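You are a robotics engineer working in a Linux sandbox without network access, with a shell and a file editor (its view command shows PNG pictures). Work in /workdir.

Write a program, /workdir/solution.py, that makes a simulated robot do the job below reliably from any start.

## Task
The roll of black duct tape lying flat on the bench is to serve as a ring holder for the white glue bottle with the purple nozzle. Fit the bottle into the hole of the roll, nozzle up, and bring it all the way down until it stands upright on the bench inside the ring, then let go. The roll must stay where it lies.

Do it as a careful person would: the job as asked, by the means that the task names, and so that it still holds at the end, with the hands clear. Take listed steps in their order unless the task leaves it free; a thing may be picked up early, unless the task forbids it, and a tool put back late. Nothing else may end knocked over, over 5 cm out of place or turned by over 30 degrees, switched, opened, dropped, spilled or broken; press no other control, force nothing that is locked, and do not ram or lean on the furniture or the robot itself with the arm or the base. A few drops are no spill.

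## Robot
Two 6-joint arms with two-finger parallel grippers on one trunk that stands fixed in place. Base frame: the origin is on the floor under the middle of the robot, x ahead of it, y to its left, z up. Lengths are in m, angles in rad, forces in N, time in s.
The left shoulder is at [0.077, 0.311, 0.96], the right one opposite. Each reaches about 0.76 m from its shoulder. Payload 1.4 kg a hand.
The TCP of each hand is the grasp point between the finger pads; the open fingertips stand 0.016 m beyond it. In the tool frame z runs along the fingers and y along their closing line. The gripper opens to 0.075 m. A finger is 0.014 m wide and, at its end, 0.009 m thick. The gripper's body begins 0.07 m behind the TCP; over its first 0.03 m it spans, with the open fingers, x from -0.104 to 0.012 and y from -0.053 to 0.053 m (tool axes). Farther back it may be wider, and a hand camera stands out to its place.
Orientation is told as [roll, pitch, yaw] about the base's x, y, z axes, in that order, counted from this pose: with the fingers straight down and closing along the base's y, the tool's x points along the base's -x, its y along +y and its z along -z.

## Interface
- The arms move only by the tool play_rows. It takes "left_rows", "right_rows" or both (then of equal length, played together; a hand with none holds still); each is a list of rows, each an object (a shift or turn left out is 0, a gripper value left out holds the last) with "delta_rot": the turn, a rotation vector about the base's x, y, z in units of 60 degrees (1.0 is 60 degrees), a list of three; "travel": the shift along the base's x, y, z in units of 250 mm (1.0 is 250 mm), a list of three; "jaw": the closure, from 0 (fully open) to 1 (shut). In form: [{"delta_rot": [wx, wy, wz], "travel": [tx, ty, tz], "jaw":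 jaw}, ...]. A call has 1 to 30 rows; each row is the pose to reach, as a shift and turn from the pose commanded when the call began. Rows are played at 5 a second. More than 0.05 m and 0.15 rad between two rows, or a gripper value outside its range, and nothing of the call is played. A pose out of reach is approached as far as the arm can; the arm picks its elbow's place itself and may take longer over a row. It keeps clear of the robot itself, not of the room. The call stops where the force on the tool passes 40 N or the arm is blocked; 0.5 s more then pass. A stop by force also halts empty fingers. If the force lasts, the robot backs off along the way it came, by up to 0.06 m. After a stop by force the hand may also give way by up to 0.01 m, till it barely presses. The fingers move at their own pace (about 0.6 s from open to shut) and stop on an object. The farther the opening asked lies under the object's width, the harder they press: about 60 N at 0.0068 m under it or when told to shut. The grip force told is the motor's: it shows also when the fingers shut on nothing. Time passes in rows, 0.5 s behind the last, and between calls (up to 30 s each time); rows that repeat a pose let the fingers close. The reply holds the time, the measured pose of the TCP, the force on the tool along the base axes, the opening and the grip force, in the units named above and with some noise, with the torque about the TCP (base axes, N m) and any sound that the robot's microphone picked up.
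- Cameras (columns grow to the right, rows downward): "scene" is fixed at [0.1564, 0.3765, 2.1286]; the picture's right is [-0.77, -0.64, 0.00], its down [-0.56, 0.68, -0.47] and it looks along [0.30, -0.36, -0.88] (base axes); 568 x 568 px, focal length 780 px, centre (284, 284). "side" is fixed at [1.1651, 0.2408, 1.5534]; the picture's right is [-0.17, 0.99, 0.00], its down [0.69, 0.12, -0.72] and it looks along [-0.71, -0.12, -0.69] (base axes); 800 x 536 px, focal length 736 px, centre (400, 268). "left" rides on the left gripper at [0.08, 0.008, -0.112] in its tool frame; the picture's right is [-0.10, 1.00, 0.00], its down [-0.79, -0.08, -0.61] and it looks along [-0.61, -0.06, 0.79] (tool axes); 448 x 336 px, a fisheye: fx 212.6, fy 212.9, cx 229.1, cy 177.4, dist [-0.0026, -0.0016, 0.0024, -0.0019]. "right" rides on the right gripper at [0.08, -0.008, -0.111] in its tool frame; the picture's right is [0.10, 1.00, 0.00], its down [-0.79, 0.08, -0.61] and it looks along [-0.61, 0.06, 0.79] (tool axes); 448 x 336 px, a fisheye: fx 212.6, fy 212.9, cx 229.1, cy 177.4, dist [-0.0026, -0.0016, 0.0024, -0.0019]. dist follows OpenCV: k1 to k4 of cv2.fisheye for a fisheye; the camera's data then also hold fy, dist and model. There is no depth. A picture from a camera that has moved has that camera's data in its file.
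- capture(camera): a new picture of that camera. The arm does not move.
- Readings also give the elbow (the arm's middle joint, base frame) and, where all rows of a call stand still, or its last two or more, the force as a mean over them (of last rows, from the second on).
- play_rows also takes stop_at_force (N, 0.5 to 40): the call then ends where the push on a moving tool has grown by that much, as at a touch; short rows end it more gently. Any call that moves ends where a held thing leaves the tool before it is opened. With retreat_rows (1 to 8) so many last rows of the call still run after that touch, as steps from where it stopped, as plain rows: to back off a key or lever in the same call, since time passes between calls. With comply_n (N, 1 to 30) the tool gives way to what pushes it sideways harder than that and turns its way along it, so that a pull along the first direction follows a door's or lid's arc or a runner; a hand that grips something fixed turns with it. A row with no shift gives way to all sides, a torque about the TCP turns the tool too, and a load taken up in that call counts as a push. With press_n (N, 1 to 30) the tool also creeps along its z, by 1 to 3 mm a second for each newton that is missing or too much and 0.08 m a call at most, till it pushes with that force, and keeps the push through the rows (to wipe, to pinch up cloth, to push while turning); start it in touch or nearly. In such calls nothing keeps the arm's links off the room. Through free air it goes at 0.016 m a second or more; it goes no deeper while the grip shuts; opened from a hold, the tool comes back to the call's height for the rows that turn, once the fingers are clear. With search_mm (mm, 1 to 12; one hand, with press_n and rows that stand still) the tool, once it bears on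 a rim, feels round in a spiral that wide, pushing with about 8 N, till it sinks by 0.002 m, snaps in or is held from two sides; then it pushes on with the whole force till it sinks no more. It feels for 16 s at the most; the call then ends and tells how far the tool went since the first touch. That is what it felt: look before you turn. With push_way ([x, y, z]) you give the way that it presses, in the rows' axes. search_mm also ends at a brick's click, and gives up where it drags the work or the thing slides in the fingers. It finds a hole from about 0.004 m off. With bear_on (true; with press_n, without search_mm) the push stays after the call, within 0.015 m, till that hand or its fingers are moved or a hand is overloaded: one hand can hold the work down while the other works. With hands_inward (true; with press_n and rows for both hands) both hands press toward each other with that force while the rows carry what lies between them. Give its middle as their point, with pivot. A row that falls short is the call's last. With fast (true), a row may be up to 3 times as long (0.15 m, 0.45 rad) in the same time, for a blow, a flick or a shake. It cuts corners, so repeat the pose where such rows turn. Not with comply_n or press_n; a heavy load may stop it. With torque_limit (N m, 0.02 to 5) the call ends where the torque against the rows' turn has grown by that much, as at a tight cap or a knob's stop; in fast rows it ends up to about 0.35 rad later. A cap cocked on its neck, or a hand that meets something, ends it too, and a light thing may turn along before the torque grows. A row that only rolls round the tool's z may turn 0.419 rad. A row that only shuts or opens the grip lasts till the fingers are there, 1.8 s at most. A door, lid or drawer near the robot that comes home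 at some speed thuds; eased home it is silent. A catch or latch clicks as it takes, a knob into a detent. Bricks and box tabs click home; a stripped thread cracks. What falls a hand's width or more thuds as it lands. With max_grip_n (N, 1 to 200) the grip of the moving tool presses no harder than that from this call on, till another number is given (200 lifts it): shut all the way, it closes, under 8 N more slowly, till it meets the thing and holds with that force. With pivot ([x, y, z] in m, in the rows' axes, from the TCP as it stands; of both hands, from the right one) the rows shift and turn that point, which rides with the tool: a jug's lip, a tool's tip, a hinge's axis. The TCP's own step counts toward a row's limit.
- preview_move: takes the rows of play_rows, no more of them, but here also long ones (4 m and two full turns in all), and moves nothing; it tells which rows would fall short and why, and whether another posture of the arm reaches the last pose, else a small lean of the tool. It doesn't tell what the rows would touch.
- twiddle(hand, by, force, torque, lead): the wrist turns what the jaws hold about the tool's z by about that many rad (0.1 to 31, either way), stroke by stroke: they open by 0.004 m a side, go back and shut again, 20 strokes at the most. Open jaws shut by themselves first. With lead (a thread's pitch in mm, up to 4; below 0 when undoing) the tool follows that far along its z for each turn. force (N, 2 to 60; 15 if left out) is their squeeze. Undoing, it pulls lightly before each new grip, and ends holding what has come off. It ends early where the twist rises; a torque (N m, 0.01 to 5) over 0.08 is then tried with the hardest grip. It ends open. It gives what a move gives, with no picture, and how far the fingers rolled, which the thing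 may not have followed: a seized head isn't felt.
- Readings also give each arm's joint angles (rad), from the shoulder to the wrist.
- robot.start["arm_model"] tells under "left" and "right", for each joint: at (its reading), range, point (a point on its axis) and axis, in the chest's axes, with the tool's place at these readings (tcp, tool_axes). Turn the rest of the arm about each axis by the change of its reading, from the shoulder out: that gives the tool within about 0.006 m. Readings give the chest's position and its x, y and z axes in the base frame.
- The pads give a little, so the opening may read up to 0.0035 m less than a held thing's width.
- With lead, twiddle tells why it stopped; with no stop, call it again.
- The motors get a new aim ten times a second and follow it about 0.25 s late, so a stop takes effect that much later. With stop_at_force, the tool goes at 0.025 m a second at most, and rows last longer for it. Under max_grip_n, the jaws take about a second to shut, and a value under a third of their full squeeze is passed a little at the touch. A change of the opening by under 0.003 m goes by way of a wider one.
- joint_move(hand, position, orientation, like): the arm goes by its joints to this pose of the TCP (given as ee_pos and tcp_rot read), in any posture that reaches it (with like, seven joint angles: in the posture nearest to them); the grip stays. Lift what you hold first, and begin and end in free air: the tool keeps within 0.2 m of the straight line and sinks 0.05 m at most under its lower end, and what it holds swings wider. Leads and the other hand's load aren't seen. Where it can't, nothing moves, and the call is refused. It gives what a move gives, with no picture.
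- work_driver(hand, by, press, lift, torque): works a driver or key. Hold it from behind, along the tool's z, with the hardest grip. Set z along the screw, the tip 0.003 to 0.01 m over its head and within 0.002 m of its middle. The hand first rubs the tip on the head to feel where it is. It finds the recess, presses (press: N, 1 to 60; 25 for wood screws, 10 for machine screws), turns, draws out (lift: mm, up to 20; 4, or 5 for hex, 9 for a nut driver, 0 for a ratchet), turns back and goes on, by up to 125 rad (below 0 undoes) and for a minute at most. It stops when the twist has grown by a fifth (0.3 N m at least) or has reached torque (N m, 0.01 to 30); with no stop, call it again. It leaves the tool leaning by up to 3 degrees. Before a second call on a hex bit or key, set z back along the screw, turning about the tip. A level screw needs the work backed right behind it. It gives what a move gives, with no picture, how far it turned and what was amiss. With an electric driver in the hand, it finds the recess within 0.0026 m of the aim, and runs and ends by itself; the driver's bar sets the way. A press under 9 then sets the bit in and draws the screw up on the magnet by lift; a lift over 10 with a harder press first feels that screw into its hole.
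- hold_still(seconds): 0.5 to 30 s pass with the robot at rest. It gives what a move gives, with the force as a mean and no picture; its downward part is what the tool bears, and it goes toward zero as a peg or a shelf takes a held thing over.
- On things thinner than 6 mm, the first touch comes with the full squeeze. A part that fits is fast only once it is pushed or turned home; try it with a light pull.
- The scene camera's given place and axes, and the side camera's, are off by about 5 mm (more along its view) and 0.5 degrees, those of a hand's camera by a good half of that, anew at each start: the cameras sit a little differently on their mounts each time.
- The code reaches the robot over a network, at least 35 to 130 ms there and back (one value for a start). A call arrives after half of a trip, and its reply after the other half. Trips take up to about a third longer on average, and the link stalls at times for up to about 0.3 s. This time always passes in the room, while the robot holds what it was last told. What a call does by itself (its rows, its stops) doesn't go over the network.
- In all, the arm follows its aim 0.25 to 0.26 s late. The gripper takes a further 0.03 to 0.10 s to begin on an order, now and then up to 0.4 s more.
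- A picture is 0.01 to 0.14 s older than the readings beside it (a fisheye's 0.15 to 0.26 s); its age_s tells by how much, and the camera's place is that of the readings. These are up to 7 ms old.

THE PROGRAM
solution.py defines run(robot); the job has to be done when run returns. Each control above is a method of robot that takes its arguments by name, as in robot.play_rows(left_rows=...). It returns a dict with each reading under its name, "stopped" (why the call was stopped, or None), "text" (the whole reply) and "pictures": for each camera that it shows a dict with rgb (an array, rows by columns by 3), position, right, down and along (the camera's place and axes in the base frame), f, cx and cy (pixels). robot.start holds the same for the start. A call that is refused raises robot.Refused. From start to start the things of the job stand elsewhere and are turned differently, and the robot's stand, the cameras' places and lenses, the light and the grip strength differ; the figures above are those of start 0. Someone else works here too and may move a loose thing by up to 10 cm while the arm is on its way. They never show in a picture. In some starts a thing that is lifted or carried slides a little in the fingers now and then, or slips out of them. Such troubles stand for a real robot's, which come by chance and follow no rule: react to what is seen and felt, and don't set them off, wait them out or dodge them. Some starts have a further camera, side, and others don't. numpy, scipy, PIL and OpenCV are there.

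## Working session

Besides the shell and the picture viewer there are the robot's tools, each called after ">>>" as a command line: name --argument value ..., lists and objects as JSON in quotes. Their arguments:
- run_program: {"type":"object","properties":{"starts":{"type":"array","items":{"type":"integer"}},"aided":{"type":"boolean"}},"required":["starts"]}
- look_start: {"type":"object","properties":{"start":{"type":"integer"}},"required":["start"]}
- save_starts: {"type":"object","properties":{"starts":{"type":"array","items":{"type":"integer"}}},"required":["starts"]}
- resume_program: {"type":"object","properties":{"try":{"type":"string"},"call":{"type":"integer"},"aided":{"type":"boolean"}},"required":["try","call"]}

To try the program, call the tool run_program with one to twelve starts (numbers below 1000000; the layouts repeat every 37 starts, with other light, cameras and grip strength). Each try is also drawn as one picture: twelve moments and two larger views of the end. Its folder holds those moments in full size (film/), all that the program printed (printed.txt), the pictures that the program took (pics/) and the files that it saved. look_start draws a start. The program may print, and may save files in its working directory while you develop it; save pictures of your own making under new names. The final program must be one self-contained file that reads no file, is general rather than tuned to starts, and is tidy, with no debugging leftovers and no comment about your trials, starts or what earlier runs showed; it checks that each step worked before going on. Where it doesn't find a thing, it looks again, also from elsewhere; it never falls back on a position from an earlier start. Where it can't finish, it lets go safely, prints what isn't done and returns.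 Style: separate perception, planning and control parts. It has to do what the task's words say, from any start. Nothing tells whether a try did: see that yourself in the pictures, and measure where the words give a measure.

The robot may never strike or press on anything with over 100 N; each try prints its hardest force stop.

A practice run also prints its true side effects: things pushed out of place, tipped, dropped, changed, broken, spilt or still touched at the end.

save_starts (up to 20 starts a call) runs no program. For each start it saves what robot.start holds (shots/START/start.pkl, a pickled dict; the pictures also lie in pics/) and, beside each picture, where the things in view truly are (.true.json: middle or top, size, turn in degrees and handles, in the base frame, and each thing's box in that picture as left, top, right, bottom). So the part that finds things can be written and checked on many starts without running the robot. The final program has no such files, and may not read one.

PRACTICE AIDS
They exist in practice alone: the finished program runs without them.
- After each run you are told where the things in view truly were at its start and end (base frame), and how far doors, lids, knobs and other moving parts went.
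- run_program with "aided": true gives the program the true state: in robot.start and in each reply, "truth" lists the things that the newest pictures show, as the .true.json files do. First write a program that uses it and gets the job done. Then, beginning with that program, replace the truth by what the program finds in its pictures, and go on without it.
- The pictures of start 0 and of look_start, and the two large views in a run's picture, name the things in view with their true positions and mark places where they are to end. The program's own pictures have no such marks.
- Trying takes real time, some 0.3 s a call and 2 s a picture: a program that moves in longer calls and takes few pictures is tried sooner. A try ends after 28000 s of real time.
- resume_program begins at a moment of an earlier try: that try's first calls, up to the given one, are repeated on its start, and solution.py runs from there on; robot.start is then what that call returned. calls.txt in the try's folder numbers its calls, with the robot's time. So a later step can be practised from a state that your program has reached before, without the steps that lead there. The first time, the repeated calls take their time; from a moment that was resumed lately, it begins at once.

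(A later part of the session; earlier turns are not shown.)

```bash
cd /workdir && cat build.sh && wc -l src/*.py && cat src/a_geom.py src/b_shapes.py
```

```text
#!/bin/bash
cd /workdir
cat src/{a_geom,b_shapes,c_fit,d_find,e_world,f_plan,g_arm,h_job}.py > solution.py
[ "$1" = dbg ] && cat src/z_debug.py >> solution.py
python -c "import ast;ast.parse(open('solution.py').read())" && wc -l solution.py
  161 src/a_geom.py
  160 src/b_shapes.py
  208 src/c_fit.py
  205 src/c_fit_old.py
   76 src/d_arm0.py
   79 src/d_find.py
  154 src/e_world.py
  201 src/f_plan.py
   93 src/g_arm.py
  242 src/h_job.py
   84 src/z_debug.py
 1663 total
import cv2
import numpy as np

# ----------------------------------------------------------------------------
# Geometry
# ----------------------------------------------------------------------------

UP = np.array([0.0, 0.0, 1.0])
FINGERS_DOWN = np.diag([-1.0, 1.0, -1.0])


def rotation(vector):
    return cv2.Rodrigues(np.asarray(vector, float))[0]


def rotation_vector(matrix):
    axis = 0.5 * np.array([matrix[2, 1] - matrix[1, 2], matrix[0, 2] - matrix[2, 0],
                           matrix[1, 0] - matrix[0, 1]])
    sine, cosine = np.linalg.norm(axis), 0.5 * (np.trace(matrix) - 1)
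    if cosine < -0.99:
        return cv2.Rodrigues(np.ascontiguousarray(matrix))[0].ravel()
    return axis if sine < 1e-9 else axis * np.arctan2(sine, cosine) / sine


def squared_up(axes):
    """The rotation nearest to axes that were rounded."""
    left, _, right = np.linalg.svd(axes)
    return left @ right


def unit(vectors):
    return vectors / np.maximum(np.linalg.norm(vectors, axis=-1, keepdims=True), 1e-12)


def level(angle):
    """Horizontal unit vector with this compass angle."""
    return np.array([np.cos(angle), np.sin(angle), 0.0])


def bearing(vector):
    return np.arctan2(vector[1], vector[0])


def wrap(angle, period=2 * np.pi):
    return (angle + period / 2) % period - period / 2


class Pose:
    """A place p and axes R (columns)."""

    def __init__(self, p=(0.0, 0.0, 0.0), R=None):
        self.p = np.array(p, float)
        self.R = np.eye(3) if R is None else np.array(R, float)

    def __matmul__(self, other):
        return Pose(self.R @ other.p + self.p, self.R @ other.R)

    def inverse(self):
        return Pose(-self.R.T @ self.p, self.R.T)

    def apply(self, points):
        return np.asarray(points) @ self.R.T + self.p

    def moved(self, shift=(0.0, 0.0, 0.0), turn=(0.0, 0.0, 0.0)):
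        return Pose(self.p + shift, rotation(turn) @ self.R)

    def minus(self, other):
        """Shift and turn that lead from the other pose to this one."""
        return np.r_[self.p - other.p, rotation_vector(self.R @ other.R.T)]

    def toward(self, other, share):
        step = share * other.minus(self)
        return self.moved(step[:3], step[3:])

    @property
    def yaw(self):
        return bearing(self.R[:, 0])

    @property
    def heading(self):
        """Of a tool: the compass angle that its fingers point to."""
        return bearing(np.cross(self.R[:, 1], UP))

    @property
    def tilt(self):
        return np.arccos(np.clip(self.R[2, 2], -1, 1))


def steps_between(start, goal, stride):
    """Poses on the straight way to the goal, a stride apart at most; 1 rad counts as 0.3 m."""
    change = goal.minus(start)
    count = int(max(np.linalg.norm(change[:3]), 0.3 * np.linalg.norm(change[3:])) / stride) + 1
    return [start.toward(goal, k / count) for k in range(1, count + 1)]


def upright(place, yaw=0.0):
    return Pose(place, rotation(yaw * UP))


def tool_pose(place, heading, dip):
    """Fingers along the heading, dipping below the horizontal, closing horizontally."""
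    return Pose(place, rotation(heading * UP) @ rotation([0, dip - np.pi / 2, 0]) @ FINGERS_DOWN)


def backed(tool, back, rise):
    """A tool's pose drawn back level against its heading, and raised."""
    return tool.moved(rise * UP - back * level(tool.heading))


def distance(a, b):
    """Horizontal distance between two places."""
    return np.linalg.norm((a - b)[..., :2], axis=-1)


class Chain:
    """Kinematics of one arm, as its motors read it."""

    def __init__(self, start, side):
        model = start["arm_model"][side]
        chest = Pose(start["chest position"], np.array(start["chest axes"]).T)
        self.home = np.array(model["at"])
        self.limits = np.array(model["range"])
        self.points = chest.apply(model["point"])
        self.axes = unit(np.array(model["axis"]) @ chest.R.T)
        self.tool = chest @ Pose(model["tcp"], squared_up(np.array(model["tool_axes"]).T))
        self.root = self.points[0]

    def links(self, joints):
        """The tool's pose, and a point and the direction of every joint's axis."""
        frame, points, axes = Pose(), [], []
        for point, axis, change in zip(self.points, self.axes, joints - self.home):
            points.append(frame.apply(point))
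            axes.append(frame.R @ axis)
            turn = rotation(axis * change)
            frame = frame @ Pose(point - turn @ point, turn)
        return frame @ self.tool, np.array(points), np.array(axes)

    def forward(self, joints):
        return self.links(joints)[0]

    def spare_reach(self, joints):
        """How much farther from the shoulder the wrist could go."""
        shoulder, elbow, wrist = self.links(joints)[1][[1, 3, 4]]
        return np.linalg.norm(elbow - shoulder) + np.linalg.norm(wrist - elbow) - np.linalg.norm(wrist - shoulder)

    def inverse(self, goal, seed=None):
        """Joint angles for the goal, or None where it is out of reach."""
        joints, miss = np.array(self.home if seed is None else seed), np.inf
        for _ in range(40):
            pose, points, axes = self.links(joints)
            error = goal.minus(pose) * [1, 1, 1, 0.3, 0.3, 0.3]
            last, miss = miss, np.linalg.norm(error)
            if miss < 5e-5:
                return joints
            if miss > last:
                break
            jacobian = np.vstack([np.cross(axes, pose.p - points).T, 0.3 * axes.T])
            step = jacobian.T @ np.linalg.solve(jacobian @ jacobian.T + 2e-5 * np.eye(6), error)
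            step *= min(1.0, 0.4 / max(np.abs(step).max(), 1e-9))
            joints = np.clip(joints + step, *self.limits.T)
        return None


# ----------------------------------------------------------------------------
# Shapes of the things
# ----------------------------------------------------------------------------

# What an edge looks like, going from its inner to its outer side.
ANY_STEP, PURPLE_ENDS, DARK_ENDS, BROWN_ENDS = range(4)


class Loft:
    """A solid of stacked superellipses: rows of height, half length, half width, exponent."""

    def __init__(self, rows, hole=0.0):
        self.rows, self.hole = np.array(rows), hole
        self.height = self.rows[-1, 0]
        self.centre = 0.5 * self.height * UP
        self.radius = np.hypot(0.5 * self.height, self.rows[:, 1].max())
        angles = np.linspace(0, 2 * np.pi, 121)
        points, normals = [], []
        for low, high in zip(self.rows[:-1], self.rows[1:]):
            count = 2 + int(np.linalg.norm((high - low)[:3]) / 0.0025)
            strip = np.array([self.section(row, angles) for row in np.linspace(low, high, count)])
            points.append(strip)
            normals.append(unit(np.cross(np.gradient(strip, axis=1), np.gradient(strip, axis=0))))
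        ends = np.ones_like(points[0][:1]) * UP
        self.points = np.concatenate([points[0][:1], *points, points[-1][-1:]])
        self.normals = np.concatenate([-ends, *normals, ends])
        self.marks = []

    @staticmethod
    def section(row, angles):
        z, a, b, n = row
        x, y = np.cos(angles), np.sin(angles)
        scale = (np.abs(x) ** n + np.abs(y) ** n) ** (-1 / n)
        return np.stack(np.broadcast_arrays(a * scale * x, b * scale * y, z), axis=-1)

    def row_at(self, z):
        return [z] + [np.interp(z, self.rows[:, 0], column) for column in self.rows.T[1:]]

    def contains(self, points):
        x, y, z = np.moveaxis(points, -1, 0)
        _, a, b, n = self.row_at(z)
        return ((z > 0) & (z < self.height) & (x * x + y * y >= self.hole ** 2)
                & (np.abs(x / a) ** n + np.abs(y / b) ** n < 1))

    def mark(self, points, facing, outward, kind):
        """Adds a line on the surface where the colour changes."""
        self.marks.append((points, np.gradient(points, axis=0), facing + 0 * points,
                           outward + 0 * points, kind))

    def outline_kind(self, points):
        raise NotImplementedError

    def is_round(self, kinds):
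        """Which edges look the same from every side."""
        raise NotImplementedError

    def edges(self, eye):
        """Points of the outline and the marks seen from the eye, the way across each, its kind."""
        facing = np.sum(self.normals * (eye - self.points), axis=-1)
        points, across = [], []
        for a, b in ((np.s_[:, :-1], np.s_[:, 1:]), (np.s_[:-1], np.s_[1:])):
            flips = facing[a] * facing[b] < 0
            share = (facing[a][flips] / (facing[a][flips] - facing[b][flips]))[:, None]
            points.append((1 - share) * self.points[a][flips] + share * self.points[b][flips])
            across.append((1 - share) * self.normals[a][flips] + share * self.normals[b][flips])
        kinds = [self.outline_kind(part) for part in points]
        for line, tangent, normal, outward, kind in self.marks:
            sight = unit(eye - line)
            way = np.cross(tangent, sight)
            way *= np.sign(np.sum(way * outward, axis=1))[:, None]
            seen = np.sum(sight * normal, axis=1) > 0.25
            points.append(line[seen])
            across.append(way[seen])
            kinds.append(np.full(seen.sum(), kind))
        return np.concatenate(points), unit(np.concatenate(across)), np.concatenate(kinds)


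class BottleShape(Loft):
    """The glue bottle: origin under its middle, x along its long side."""

    ROWS = [(0.0000, 0.0298, 0.0165, 2.65), (0.0015, 0.0319, 0.0188, 2.65), (0.0045, 0.0326, 0.0206, 2.65),
            (0.0120, 0.0330, 0.0209, 2.65), (0.0920, 0.0332, 0.0210, 2.65), (0.0970, 0.0326, 0.0206, 2.65),
            (0.1020, 0.0305, 0.0192, 2.65), (0.1080, 0.0266, 0.0168, 2.55), (0.1150, 0.0215, 0.0153, 2.50),
            (0.1220, 0.0168, 0.0145, 2.20), (0.1280, 0.0133, 0.0130, 2.00), (0.1329, 0.0122, 0.0122, 2.00),
            (0.1334, 0.0147, 0.0147, 2.00), (0.1482, 0.0147, 0.0147, 2.00), (0.1513, 0.0074, 0.0074, 2.00),
            (0.1750, 0.0028, 0.0028, 2.00)]
    CAP_BOTTOM, CAP_MIDDLE = 0.1334, 0.141
    # The two labels: angle round the body of the middle and to each side, lower and upper edge.
    LABELS = [(-np.pi / 2, 1.097, 0.0132, 0.0882), (np.pi / 2, 0.936, 0.0161, 0.0769)]

    def __init__(self):
        super().__init__(self.ROWS)
        for side, half, bottom, top in self.LABELS:
            for z, way in ((bottom, -UP), (top, UP)):
                line = self.section(self.row_at(z), side + np.linspace(-half, half, 36))
                self.mark(line, unit(np.cross(np.gradient(line, axis=0), UP)), way, DARK_ENDS)
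            for sign in (-1, 1):
                heights = np.linspace(bottom + 0.002, top - 0.002, 36)
                line = self.section(self.row_at(heights), side + sign * half)
                onward = self.section(self.row_at(heights), side + sign * half + 0.01) - line
                self.mark(line, unit(np.cross(onward, UP)), sign * onward, DARK_ENDS)
        rim = self.section(self.row_at(self.CAP_BOTTOM), np.linspace(0, 2 * np.pi, 60))
        self.mark(rim, unit(rim * [1, 1, 0]), -UP, PURPLE_ENDS)

    def outline_kind(self, points):
        return np.where(points[:, 2] > self.CAP_BOTTOM - 1e-4, PURPLE_ENDS, ANY_STEP)

    def is_round(self, kinds):
        return kinds == PURPLE_ENDS


class RollShape(Loft):
    """The tape roll: origin under the middle of its hole."""

    OUTER, CORE, HOLE, HEIGHT = 0.0480, 0.0399, 0.0370, 0.0497

    def __init__(self):
        super().__init__([(z, self.OUTER, self.OUTER, 2.0) for z in (0.0, self.HEIGHT)], self.HOLE)
        for radius, kind in ((self.CORE, BROWN_ENDS), (self.HOLE, DARK_ENDS)):
            line = self.section((self.HEIGHT, radius, radius, 2.0), np.linspace(0, 2 * np.pi, 120))
            self.mark(line, UP, line * [1, 1, 0], kind)
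        rim = self.section(self.rows[-1], np.linspace(0, 2 * np.pi, 120))
        self.mark(rim, unit(rim * [1, 1, 0]), UP, DARK_ENDS)

    def outline_kind(self, points):
        return np.full(len(points), DARK_ENDS)

    def is_round(self, kinds):
        return np.full(len(kinds), True)


class HandShape:
    """A rough solid of a gripper in its tool frame, for what it hides and what it may touch."""

    centre, radius = np.array([-0.01, 0.0, -0.09]), 0.15
    CAMERA = np.array([0.08, 0.0, -0.12])
    # Balls that enclose the open fingers, the body, the wrist and the camera: x, y, z, radius.
    BALLS = np.array([(0.0, 0.043, 0.006, 0.012), (0.0, -0.043, 0.006, 0.012),
                      (-0.015, 0.045, -0.035, 0.028), (-0.015, -0.045, -0.035, 0.028),
                      (-0.075, 0.03, -0.1, 0.04), (-0.075, -0.03, -0.1, 0.04),
                      (-0.02, 0.03, -0.1, 0.04), (-0.02, -0.03, -0.1, 0.04),
                      (-0.045, 0.0, -0.17, 0.05), (-0.07, 0.0, -0.23, 0.06),
                      (0.035, 0.0, -0.14, 0.025), (*CAMERA, 0.028)])

    def __init__(self, opening):
        self.opening = opening

    def contains(self, points):
        x, y, z = np.moveaxis(points, -1, 0)
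        back = (0.016 - z) / 0.086
        beside = np.abs(y) - self.opening / 2
        fingers = ((back > -0.03) & (back < 1) & (x < 0.008 + 0.008 * back) & (x > -0.008 - 0.06 * back)
                   & (beside > 0) & (beside < 0.010 + 0.03 * back))
        body = (z < -0.068) & (z > -0.2) & (x < 0.018) & (x > -0.104) & (np.abs(y) < 0.06)
        return fingers | body | (np.linalg.norm(points - self.CAMERA, axis=-1) < 0.022)


BOTTLE, ROLL = BottleShape(), RollShape()
```

```bash
cd /workdir && cat src/c_fit.py src/d_find.py
```

```text
# ----------------------------------------------------------------------------
# Perception: fitting the shapes to pictures
# ----------------------------------------------------------------------------

class Body:
    """Something with a pose, which may ride on another body. A shape makes it show in pictures."""

    def __init__(self, pose, shape=None, carrier=None):
        self.shape, self.carrier = shape, carrier
        self.pose = pose

    @property
    def pose(self):
        return self.carrier.pose @ self.local if self.carrier else self.local

    @pose.setter
    def pose(self, pose):
        self.local = self.carrier.pose.inverse() @ pose if self.carrier else pose

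    def ride_on(self, carrier):
        pose, self.carrier = self.pose, carrier
        self.pose = pose

    def lineage(self):
        return [self] + (self.carrier.lineage() if self.carrier else [])


def slack(shift, turn):
    """How far a pose may be off: along and about x, y and z."""
    return np.r_[np.broadcast_to(shift, 3), np.broadcast_to(turn, 3)]


def camera_pose(picture):
    axes = np.column_stack([picture["right"], picture["down"], picture["along"]])
    return Pose(picture["position"], squared_up(axes))


class View(Body):
    """A picture with its camera; the pose's axes are right, down and along."""

    def __init__(self, picture, pose, carrier=None):
        super().__init__(pose, carrier=carrier)
        self.focal = np.array([picture["f"], picture.get("fy", picture["f"])], float)
        self.middle = np.array([picture["cx"], picture["cy"]], float) - 0.5
        self.fisheye = picture.get("model") == "fisheye"
        self.dist = np.array(picture.get("dist", ()), float)
        self.rgb = picture["rgb"]
        red, green, blue = np.moveaxis(cv2.GaussianBlur(self.rgb.astype(np.float32), (0, 0), 0.6), -1, 0)
        grey = (red + green + blue) / 3
        purple = np.clip(np.minimum(blue - green, 2 * (red - green)) / (blue + 25), 0, 1)
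        brown = np.clip((red - blue) / (red + 25), 0, 1)
        self.layers = np.dstack([grey / 255, purple, brown])

    def project(self, points):
        local = self.pose.inverse().apply(points)
        if self.fisheye:
            off = np.maximum(np.hypot(local[..., 0], local[..., 1]), 1e-9)
            angle = np.arctan2(off, local[..., 2])
            scale = angle * np.polyval(np.r_[self.dist[::-1], 1], np.minimum(angle, 1.3) ** 2) / off
        else:
            scale = 1 / np.maximum(local[..., 2], 1e-3)
        return local[..., :2] * scale[..., None] * self.focal + self.middle

    def shows(self, pixels, margin=3):
        height, width = self.layers.shape[:2]
        inside = np.all((pixels > margin) & (pixels < np.array([width, height]) - 1 - margin), axis=-1)
        if self.fisheye:
            inside &= np.linalg.norm(pixels - self.middle, axis=-1) < 0.49 * width - margin
        return inside

    def sample(self, pixels):
        grid = pixels.reshape(len(pixels), -1, 2).astype(np.float32)
        values = cv2.remap(self.layers, grid, None, cv2.INTER_LINEAR, borderMode=cv2.BORDER_REPLICATE)
        return values.reshape(pixels.shape[:-1] + (3,))


def hidden(eye, points, bodies):
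    """Which points lie behind one of the bodies."""
    result = np.zeros(len(points), bool)
    for body in bodies:
        frame, shape = body.pose.inverse(), body.shape
        local = frame.apply(points)
        sight = frame.apply(eye) - local
        length = np.linalg.norm(sight, axis=1)
        sight /= length[:, None]
        middle = np.sum((shape.centre - local) * sight, axis=1)
        half = shape.radius ** 2 - np.sum((shape.centre - local) ** 2, axis=1) + middle ** 2
        half = np.sqrt(np.maximum(half, 0))
        near, far = np.maximum(middle - half, 0.002), np.minimum(middle + half, length - 0.04)
        rays = np.flatnonzero((far > near) & ~result)
        steps = np.linspace(near[rays], far[rays], 28, axis=1)
        result[rays] = shape.contains(local[rays, None] + steps[..., None] * sight[rays, None]).any(axis=1)
    return result


def step_height(change, brightness, kinds):
    """How much a change of a view's layers across an edge looks like that kind of edge."""
    grey, purple, brown = np.moveaxis(change, -1, 0)
    grey = grey / (0.25 + 0.5 * brightness)
    return np.choose(kinds, [
        np.sqrt(grey ** 2 + 0.2 * (purple ** 2 + brown ** 2)),
        np.maximum(-purple, 0) * (0.6 + 2 * np.abs(grey)),
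        np.maximum(grey, 0),
        np.maximum(-brown - grey, 0) * (brown < 0)])


class Edges:
    """A thing's edges as one view should show them, and the picture's steps near each."""

    def __init__(self, view, thing, scenery, reach=5):
        self.view, self.thing = view, thing
        local, across, kinds = thing.shape.edges(thing.pose.inverse().apply(view.pose.p))
        pixels = view.project(thing.pose.apply(local))
        keep = np.unique(np.round(pixels / 2.5).astype(int) @ [4, 40000] + kinds, return_index=True)[1]
        keep = keep[view.shows(pixels[keep])]
        outside = thing.pose.apply(local[keep] + 0.0008 * across[keep])
        keep = keep[~hidden(view.pose.p, outside, {thing, *scenery})]
        self.local, self.across, self.kinds, self.pixels = local[keep], across[keep], kinds[keep], pixels[keep]
        self.count = len(keep)
        self.normals = unit(view.project(thing.pose.apply(self.local + 0.0005 * self.across)) - self.pixels)
        self.reach = reach
        self.offsets = self.strength = np.zeros((0, 1))
        if self.count:
            self.find_steps()

    def find_steps(self):
        """Across each edge point: where steps of the right kind sit, and how clear they are."""
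        along = np.arange(-self.reach - 1.5, self.reach + 1.75, 0.5)
        line = self.pixels[:, None] + along[:, None] * self.normals[:, None]
        tangent = self.normals[:, None, ::-1] * [1, -1]
        values = np.mean([self.view.sample(line + k * tangent) for k in (-1.2, 0.0, 1.2)], axis=0)
        brightness = values[..., 0].mean(axis=1, keepdims=True)
        height = step_height(values[:, 4:] - values[:, :-4], brightness, self.kinds[:, None])
        before, here, after = height[:, :-2], height[:, 1:-1], height[:, 2:]
        peak = (here > before) & (here >= after) & self.view.shows(line[:, 3:-3], margin=1)
        self.offsets = along[3:-3] + peak * 0.25 * (after - before) / np.maximum(2 * here - before - after, 1e-6)
        self.strength = peak * here ** 2 / (here ** 2 + 0.10 ** 2)

    def match(self, spread):
        """Offset from each edge point to the steps near it, and how far they are trusted."""
        pixels = self.view.project(self.thing.pose.apply(self.local))
        gaps = self.offsets - np.sum((pixels - self.pixels) * self.normals, axis=1)[:, None]
        votes = self.strength * np.exp(-0.5 * (gaps / spread) ** 2)
        total = votes.sum(axis=1)
        return np.sum(votes * gaps, axis=1) / (total + 1e-9), total / (total + 0.25)

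    def slopes(self):
        """The edge points, and the pixels that each moves across its edge when it is shifted."""
        points = self.thing.pose.apply(self.local)
        moved = self.view.project(points[:, None] + 1e-4 * np.eye(3)) - self.view.project(points)[:, None]
        return points, np.sum(moved * self.normals[:, None], axis=-1) / 1e-4

    def support(self):
        """For each edge point, how much better than chance the picture has a step on it."""
        near = np.max(self.strength * np.exp(-0.5 * (self.offsets / 0.9) ** 2), axis=1)
        return near - 0.55 * self.strength.sum(axis=1) / self.reach


def fit(slacks, views, things, scenery, spreads):
    """Moves the bodies in slacks till the things' edges lie on the pictures' steps.

    The spreads are the widths in pixels within which steps attract, stage by stage.
    """
    slots = {body: slice(6 * k, 6 * k + 6) for k, body in enumerate(slacks)}
    beliefs = {body: Body(body.pose, carrier=body.carrier) for body in slacks}

    def belief_equations(body):
        rows = np.zeros((6, 6 * len(slots)))
        rows[:, slots[body]] = np.eye(6)
        return np.c_[rows, beliefs[body].pose.minus(body.pose)] / slacks[body][:, None]

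    def edge_equations(edges, spread):
        gaps, trust = edges.match(spread)
        points, slopes = edges.slopes()
        rows = np.zeros((edges.count, 6 * len(slots)))
        for end, sign in ((edges.thing, 1), (edges.view, -1)):
            for body in slots.keys() & end.lineage():
                rows[:, slots[body]] += sign * np.c_[slopes, np.cross(points - body.pose.p, slopes)]
        return np.c_[rows, gaps] * np.sqrt(trust)[:, None] / (1.5 * spread)

    for spread in spreads:
        found = [Edges(view, thing, scenery, int(2.5 * spread + 2)) for view in views for thing in things]
        for _ in range(4):
            system = np.vstack([belief_equations(body) for body in slots]
                               + [edge_equations(edges, spread) for edges in found if edges.count])
            rows, errors = system[:, :-1], system[:, -1]
            step = np.linalg.solve(rows.T @ rows, rows.T @ errors)
            for body, slot in slots.items():
                body.pose = body.pose.moved(step[slot][:3], step[slot][3:])


def agreement(views, things, scenery):
    """How well the things' edges show in the views: about 0.1 by chance, 0.3 and more when right."""
    support = np.concatenate([Edges(view, thing, scenery).support() for view in views for thing in things])
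    return support.sum() / (len(support) + 10)


def fit_from_best(body, starts, leeway, views, things, scenery, spreads):
    """Fits one body from each starting pose and leaves it at the best result."""
    results = []
    for start in starts:
        body.pose = start
        fit({body: leeway}, views, things, scenery, spreads)
        results.append((agreement(views, things, scenery), body.pose))
    score, body.pose = max(results, key=lambda result: result[0])
    return score


# ----------------------------------------------------------------------------
# Perception: searching the pictures
# ----------------------------------------------------------------------------

BENCH = 0.80
FOUND = 0.27
WORK_AREA = np.mgrid[0.34:0.96:0.007, -0.56:0.56:0.007, BENCH:BENCH + 0.5].reshape(3, -1).T


def rate(view, points, across, kinds, width):
    """For each trial placing of edge points (first axis), how well the picture steps across them."""
    pixels = view.project(points)
    normals = unit(view.project(points + 0.0005 * across) - pixels)
    inner, outer = view.sample(pixels - width * normals), view.sample(pixels + width * normals)
    height = step_height(outer - inner, 0.5 * (inner + outer)[..., 0], kinds)
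    return np.mean(view.shows(pixels) * height ** 2 / (height ** 2 + 0.25 ** 2), axis=-1)


def peaks(trials, scores, apart, count):
    """The best few trials that differ from each other by more than apart."""
    scores, best = np.array(scores), []
    while len(best) < count and scores.size and scores.max() > 0:
        best.append(trials[np.argmax(scores)])
        scores[np.linalg.norm(trials - best[-1], axis=1) <= apart] = 0
    return best


def thinned(count, most):
    return np.linspace(0, count - 1, min(count, most)).astype(int)


def likely_places(view, shape):
    """Places on the bench where the round part of the shape matches the picture best."""
    places = WORK_AREA[view.shows(view.project(WORK_AREA + shape.centre), margin=0)]
    if not len(places):
        return []
    sight = places - view.pose.p
    distance = np.median(np.linalg.norm(sight[:, :2], axis=1))
    points, across, kinds = shape.edges(np.array([-distance, 0, view.pose.p[2] - BENCH]))
    keep = np.flatnonzero(shape.is_round(kinds))
    keep = keep[thinned(len(keep), 70)]
    forward = unit(sight * [1, 1, 0])
    axes = np.stack([forward, np.cross(UP, forward), UP + 0 * forward], axis=1)
    scores = rate(view, points[keep] @ axes + places[:, None], across[keep] @ axes, kinds[keep], 2.5)
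    return peaks(places, scores, 0.025, 4)


def find(view, shape, scenery):
    """Searches a whole picture for a thing standing on the bench; gives its pose or None."""
    yaws = np.radians(np.arange(0, 360, 30)) if shape is BOTTLE else [0.0]
    leeway = slack([0.02, 0.02, 0.03], 0.06) if view.carrier else slack([0.02, 0.02, 0.006], 0.01)
    leeway[5] = 0.4
    best, pose = FOUND, None
    for place in likely_places(view, shape):
        thing = Body(upright(place), shape)
        starts = [upright(place, yaw) for yaw in yaws]
        score = fit_from_best(thing, starts, leeway, [view], [thing], scenery, (2.5, 1.5, 1.0))
        if score > best:
            best, pose = score, upright([*thing.pose.p[:2], BENCH], thing.pose.yaw)
    return pose


def likely_turns(view, things, scenery, span):
    """Turns of a camera about itself that lay the things' edges best on its picture."""
    found = [Edges(view, thing, scenery) for thing in things]
    keep = thinned(sum(edges.count for edges in found), 160)
    if len(keep) < 20:
        return []
    eye = view.pose.p
    points = np.concatenate([edges.thing.pose.apply(edges.local) for edges in found])[keep] - eye
    across = np.concatenate([edges.across @ edges.thing.pose.R.T for edges in found])[keep]
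    kinds = np.concatenate([edges.kinds for edges in found])[keep]
    swings = np.arange(-span, span, 0.012)
    turns = np.stack(np.meshgrid(swings, swings, [-0.3 * span, 0, 0.3 * span]), axis=-1).reshape(-1, 3)
    turns = turns @ view.pose.R.T
    matrices = np.array([rotation(turn) for turn in turns])
    return peaks(turns, rate(view, points @ matrices + eye, across @ matrices, kinds, 3.0), 0.05, 3)
```

```bash
cd /workdir && cat src/e_world.py src/f_plan.py
```

```text
# ----------------------------------------------------------------------------
# Perception: keeping track of the things and the hands
# ----------------------------------------------------------------------------

SIDES = ("left", "right")
CONFIRMED = 0.17


class Setback(Exception):
    """A step did not work; the message says what was seen or felt."""


def tool_reading(reply, side):
    roll, pitch, yaw = reply[side + "_tcp_rot"]
    axes = rotation([0, 0, yaw]) @ rotation([0, pitch, 0]) @ rotation([roll, 0, 0])
    return Pose(reply[side + "_ee_pos"], axes @ FINGERS_DOWN)


def tool_angles(pose):
    """Roll, pitch and yaw of a tool's pose, as the robot counts them."""
    turn = pose.R @ FINGERS_DOWN
    return np.array([np.arctan2(turn[2, 1], turn[2, 2]), -np.arcsin(turn[2, 0]), bearing(turn[:, 0])]).tolist()


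def on_bench(place):
    return np.r_[place[:2], BENCH]


class Hand(Body):
    """A gripper's true pose. It rides on the motors' reading, off by what the pictures show.

    The doubt in that offset, up to 1, grows as the hand moves and shrinks with each look.
    """

    def __init__(self, start, side):
        reading = tool_reading(start, side)
        super().__init__(reading, HandShape(start[side + "_opening"]), Body(reading))
        self.mount = reading.inverse() @ camera_pose(start["pictures"][side])
        self.doubt = 1.0

    def follow(self, reading):
        step = reading.minus(self.carrier.pose)
        self.doubt = min(1.0, self.doubt + np.linalg.norm(step[:3]) / 0.35 + np.linalg.norm(step[3:]) / 1.5)
        self.carrier.pose = reading

    def reading_for(self, pose):
        return pose @ self.local.inverse()

    def leeway(self):
        return self.doubt * slack(0.010, 0.06)


class World:
    """Where the bottle, the roll and the hands are, as far as the pictures tell."""

    def __init__(self, robot):
        self.robot = robot
        self.fixed_cameras = sorted(set(robot.start["pictures"]) - set(SIDES))
        self.hands = {side: Hand(robot.start, side) for side in SIDES}
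        self.bottle, self.roll = Body(Pose(), BOTTLE), Body(Pose(), ROLL)
        self.things = [self.bottle, self.roll]
        self.scenery = [*self.things, *self.hands.values()]

    def view(self, camera):
        picture = self.robot.capture(camera=camera)["pictures"][camera]
        hand = self.hands.get(camera)
        if hand is None:
            return View(picture, camera_pose(picture))
        hand.follow(camera_pose(picture) @ hand.mount.inverse())
        return View(picture, hand.pose @ hand.mount, hand)

    def survey(self, cameras):
        """Searches for both things afresh, if possible in one picture. Tells whether it found them."""
        for hand in self.hands.values():
            hand.doubt = 1.0
        bottle = roll = None
        for camera in cameras:
            view, scenery = self.view(camera), list(self.hands.values())
            seen_bottle = find(view, BOTTLE, scenery)
            seen_roll = find(view, ROLL, scenery + ([Body(seen_bottle, BOTTLE)] if seen_bottle else []))
            bottle, roll = seen_bottle or bottle, seen_roll or roll
            if seen_bottle and seen_roll:
                break
        if bottle and roll:
            self.bottle.pose, self.roll.pose = bottle, roll
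        return bool(bottle and roll)

    def look(self, slide=None):
        """Measures the things and the hands with both hand cameras.

        The bottle is taken to stand on the bench, unless slide says how far it may have sunk.
        """
        views = [self.view(side) for side in SIDES]
        before = [(body, body.local) for body in self.scenery]
        self.measure(views, slide)
        try:
            self.confirm(views)
        except Setback:
            for body, local in before:
                body.local = local
            raise
        for hand in self.hands.values():
            hand.doubt = 0.1

    def measure(self, views, slide):
        for view in views:
            if view.carrier.doubt > 0.3:
                self.find_hand(view)
        slacks = {hand: hand.leeway() for hand in self.hands.values()}
        slacks[self.roll] = slack([0.001, 0.001, 0.0001], 0.0005)
        slacks[self.bottle] = slack([0.004, 0.004, 0.0005], [0.003, 0.003, 0.15])
        if slide is not None:
            slacks[self.bottle] = slack(0.004, [0.04, 0.04, 0.15])
            starts = [self.bottle.pose.moved(-depth * UP) for depth in np.arange(0, slide + 0.001, 0.006)]
            fit_from_best(self.bottle, starts, slacks[self.bottle], views, [self.bottle], self.scenery,
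                          (4.0, 2.5, 1.5))
        fit(slacks, views, self.things, self.scenery, (4.0, 2.5, 1.5, 1.0, 1.0))

    def find_hand(self, view):
        """Corrects a hand that has moved far, by the things that its camera shows."""
        hand, eye = view.carrier, view.pose.p
        things = [thing for thing in self.things if thing.carrier is not hand]
        turns = likely_turns(view, things, self.scenery, 0.18 * hand.doubt)
        starts = [Pose(eye - rotation(turn) @ eye, rotation(turn)) @ hand.pose for turn in turns]
        before = hand.pose
        score = fit_from_best(hand, [before, *starts], hand.leeway(), [view], things, self.scenery,
                              (5.0, 3.5, 2.5, 1.5))
        if score < CONFIRMED:
            hand.pose = before

    def confirm(self, views):
        for thing, name in zip(self.things, ("bottle", "roll")):
            if agreement(views, [thing], self.scenery) < CONFIRMED:
                raise Setback(f"the {name} does not show where it was expected")
        for view, side in zip(views, SIDES):
            if agreement([view], self.things, self.scenery) < CONFIRMED:
                raise Setback(f"the {side} camera does not show the things where they were expected")

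    def off_centre(self):
        """How far the bottle's foot is, seen from above, from the middle of the hole."""
        return distance(self.bottle.pose.p, self.roll.pose.p)

    def misfit(self):
        """The same, but across the bottle, where it has twice the room, it counts half."""
        along, across, _ = self.bottle.pose.R.T @ (on_bench(self.bottle.pose.p) - self.roll.pose.p)
        return np.hypot(along, 0.5 * across)

    def bottle_stands(self):
        return abs(self.bottle.pose.p[2] - BENCH) < 0.005 and self.bottle.pose.tilt < 0.08

    def bottle_is_in_ring(self):
        return self.bottle_stands() and self.off_centre() < 0.016


# ----------------------------------------------------------------------------
# Planning
# ----------------------------------------------------------------------------

BODY_GRIP, CAP_GRIP = 0.084, BOTTLE.CAP_MIDDLE
# The dips of the fingers to try for each height of grip, with a cost for each.
DIPS = {BODY_GRIP: {0.44: 0.0, 0.35: 0.5, 0.54: 0.5}, CAP_GRIP: {0.44: 0.0, 0.26: 0.5, 0.09: 1.5}}
MOST_SKEW = 0.55
APPROACH = ((0.13, 0.07), (0.075, 0.005), (-0.002, 0.0))
RETREAT = (0.11, 0.03)
CARRY_HEIGHT, HOP_HEIGHT, BESIDE_ROLL = 0.012, ROLL.HEIGHT + 0.018, 0.10
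STAGING_COST, CAP_INSERTION_COST, FAILURE_COST = 3.0, 14.0, 1.5


class Transfer:
    """One way to take the bottle and set it down again, in the ring or at a better place."""

    def __init__(self, side, height, dip, heading, place, last_heading, cost):
        self.side, self.height, self.dip, self.cost = side, height, dip, cost
        self.heading, self.place, self.last_heading = heading, place, last_heading

    def tool(self, foot, heading):
        return tool_pose(foot + self.height * UP, heading, self.dip)

    def approach(self, bottle):
        grasp = tool_pose(bottle.apply(self.height * UP), self.heading, self.dip)
        return [backed(grasp, *stage) for stage in APPROACH]


def other(side):
    return SIDES[1 - SIDES.index(side)]


def way_through(poses, stride=0.03):
    return poses[:1] + [pose for a, b in zip(poses, poses[1:]) for pose in steps_between(a, b, stride)]


def hand_balls(poses):
    centres = np.concatenate([pose.apply(HandShape.BALLS[:, :3]) for pose in poses])
    return centres, np.tile(HandShape.BALLS[:, 3], len(poses))


def clearance(poses, things=(), other_hand=()):
    """Least room between a hand at these poses and the bench, the things and the other hand."""
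    centres, radii = hand_balls(poses)
    room = centres[:, 2] - BENCH
    for thing in things:
        local = thing.pose.inverse().apply(centres)
        beside = np.maximum(np.hypot(local[:, 0], local[:, 1]) - thing.shape.rows[:, 1].max(), 0)
        room = np.minimum(room, np.hypot(beside, np.maximum(local[:, 2] - thing.shape.height, 0)))
    if other_hand:
        others, sizes = hand_balls(other_hand)
        gaps = np.linalg.norm(centres[:, None] - others, axis=-1) - sizes
        room = np.minimum(room, gaps.min(axis=1) - 0.025)
    return np.min(room - radii)


class Planner:
    def __init__(self, start, world):
        self.chains = {side: Chain(start, side) for side in SIDES}
        self.world = world
        self.known_holds = {}
        self.failures = []

    def reaches(self, side, poses):
        chain, joints = self.chains[side], None
        for pose in poses:
            joints = chain.inverse(self.world.hands[side].reading_for(pose), joints)
            if joints is None or chain.spare_reach(joints) < 0.003:
                return False
        return True

    def holds(self, side, foot, height, dip):
        """The headings at which an arm can hold a bottle standing there, with a cost for each."""
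        key = (side, *np.round(foot, 3), height, dip)
        if key not in self.known_holds:
            chain, holds = self.chains[side], {}
            top = height + (HOP_HEIGHT if height == BODY_GRIP else CARRY_HEIGHT)
            for swing in np.radians(np.arange(-60, 61, 10)):
                heading = bearing(foot - chain.root) + swing
                joints = chain.inverse(tool_pose(foot + top * UP, heading, dip))
                if joints is not None:
                    stretch = max(0.05 - chain.spare_reach(joints), 0) / 0.025
                    holds[heading] = (swing / 0.7) ** 2 + stretch ** 3
            self.known_holds[key] = holds
        return self.known_holds[key]

    def transfers(self, side, height, foot, place):
        failures = sum((failed.side, failed.height) == (side, height) for failed in self.failures)
        for dip, cost in DIPS[height].items():
            for heading, first_cost in self.holds(side, foot, height, dip).items():
                for last_heading, last_cost in self.holds(side, place, height, dip).items():
                    total = cost + first_cost + last_cost + 0.5 * (last_heading - heading) ** 2
                    yield Transfer(side, height, dip, heading, place, last_heading, total + FAILURE_COST * failures)

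    def beside_roll(self, foot):
        """Where the bottle, carried low from there, is raised to get over the rim."""
        roll = self.world.roll.pose.p
        return roll + (foot - roll) * min(1.0, BESIDE_ROLL / distance(foot, roll))

    def goes_into_ring(self, transfer):
        return distance(transfer.place, self.world.roll.pose.p) < ROLL.HOLE

    def carrying_poses(self, transfer, foot):
        feet = [transfer.place + CARRY_HEIGHT * UP, transfer.place]
        if self.goes_into_ring(transfer):
            beside = self.beside_roll(foot)
            feet = [beside + CARRY_HEIGHT * UP, beside + HOP_HEIGHT * UP,
                    transfer.place + HOP_HEIGHT * UP, transfer.place]
        poses = [transfer.tool(foot + CARRY_HEIGHT * UP, transfer.heading)]
        poses += [transfer.tool(place, transfer.last_heading) for place in feet]
        return poses + [backed(poses[-1], *RETREAT)]

    def best(self, transfers, bottle):
        """The cheapest of the transfers whose whole way is free and within reach."""
        for transfer in sorted(transfers, key=lambda transfer: transfer.cost):
            poses = transfer.approach(bottle) + self.carrying_poses(transfer, bottle.p)
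            if clearance(way_through(poses), [self.world.roll]) > 0.012 and self.reaches(transfer.side, poses):
                return transfer
        return None

    def insertion(self, bottle, height):
        """The best way to put the bottle from this pose straight into the ring."""
        transfers = []
        for side in SIDES:
            for transfer in self.transfers(side, height, bottle.p, self.world.roll.pose.p):
                skew = abs(wrap(transfer.heading - bottle.yaw, np.pi))
                transfer.cost += (skew / 0.35) ** 2 if height == BODY_GRIP else CAP_INSERTION_COST
                if height == CAP_GRIP or skew < MOST_SKEW:
                    transfers.append(transfer)
        return self.best(transfers, bottle)

    def staging(self, bottle):
        """The best way to turn the bottle by its cap, or bring it nearer, for a grip on its body.

        It is set down only on the line to the roll, where the bench is sure to be.
        """
        transfers = []
        beside = self.beside_roll(bottle.p)
        for place in np.linspace(bottle.p, beside, 1 + int(distance(bottle.p, beside) / 0.05)):
            for chain in self.chains.values():
                yaw = bearing(place - chain.root)
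                sequel = self.insertion(upright(place, yaw), BODY_GRIP)
                for side in SIDES if sequel else ():
                    for transfer in self.transfers(side, CAP_GRIP, bottle.p, place):
                        skew = wrap(bottle.yaw + transfer.last_heading - transfer.heading - yaw, np.pi)
                        transfer.cost += STAGING_COST + sequel.cost + (skew / 0.2) ** 2
                        transfer.cost += 5 * distance(place, bottle.p)
                        if abs(skew) < 0.5 * MOST_SKEW:
                            transfers.append(transfer)
        return self.best(transfers, bottle)

    def next_transfer(self):
        bottle = self.world.bottle.pose
        direct = self.insertion(bottle, BODY_GRIP)
        if direct and direct.cost < STAGING_COST:
            return direct
        options = [option for option in (direct, self.staging(bottle), self.insertion(bottle, CAP_GRIP)) if option]
        if not options:
            raise Setback("no arm can take the bottle to the roll")
        return min(options, key=lambda option: option.cost)

    def rest_pose(self, side):
        outward = np.sign(self.chains[side].root[1])
        return tool_pose([0.30, 0.36 * outward, BENCH + 0.24], -0.5 * outward, 0.95)

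    def overlook_pose(self, side):
        outward = np.sign(self.chains[side].root[1])
        return tool_pose([0.44, 0.18 * outward, BENCH + 0.33], -0.15 * outward, 1.1)

    def watch_pose(self, side, working_poses):
        """A pose for the free hand that shows the things from the side, clear of the working hand."""
        roll, outward = self.world.roll.pose, np.sign(self.chains[side].root[1])
        rim = roll.apply(ROLL.section(ROLL.rows[-1], np.linspace(0, 2 * np.pi, 24)))
        working, options = way_through(working_poses), []
        for heading in -outward * np.radians(np.arange(20, 91, 10)):
            for gap in np.arange(0.18, 0.52, 0.04):
                pose = tool_pose(roll.p - gap * level(heading) + 0.16 * UP, heading, 0.7)
                blocked = hidden(pose.apply(HandShape.CAMERA), rim, [self.world.bottle]).mean()
                parallel = abs(np.cos(heading - working[-1].heading))
                swing = heading - bearing(pose.p - self.chains[side].root)
                options.append((gap + 0.3 * blocked + 0.15 * parallel ** 2 + 0.05 * swing ** 2, pose))
        for _, pose in sorted(options, key=lambda option: option[0]):
            if clearance([pose], self.world.things, working) > 0.04 and self.reaches(side, [pose]):
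                return pose
        return self.rest_pose(side)

    def route(self, side, goal):
        """Waypoints that bring an empty hand to the goal without touching anything."""
        start, rest = self.world.hands[side].pose, self.rest_pose(side)
        obstacles = self.world.things, [self.world.hands[other(side)].pose]
        room = min(0.03, clearance([start, goal], *obstacles) - 0.003)
        away, near = backed(start, 0.08, 0.04), backed(goal, 0.08, 0.04)
        high = [Pose([*pose.p[:2], BENCH + 0.3], pose.R) for pose in (start, goal)]
        for vias in ([], [near], [away], [away, near], [rest], [away, rest, near], high):
            way = way_through([start, *vias, goal])
            if clearance(way, *obstacles) > room and self.reaches(side, way[1:]):
                return [*vias, goal]
        raise Setback(f"the {side} hand has no free way")
```

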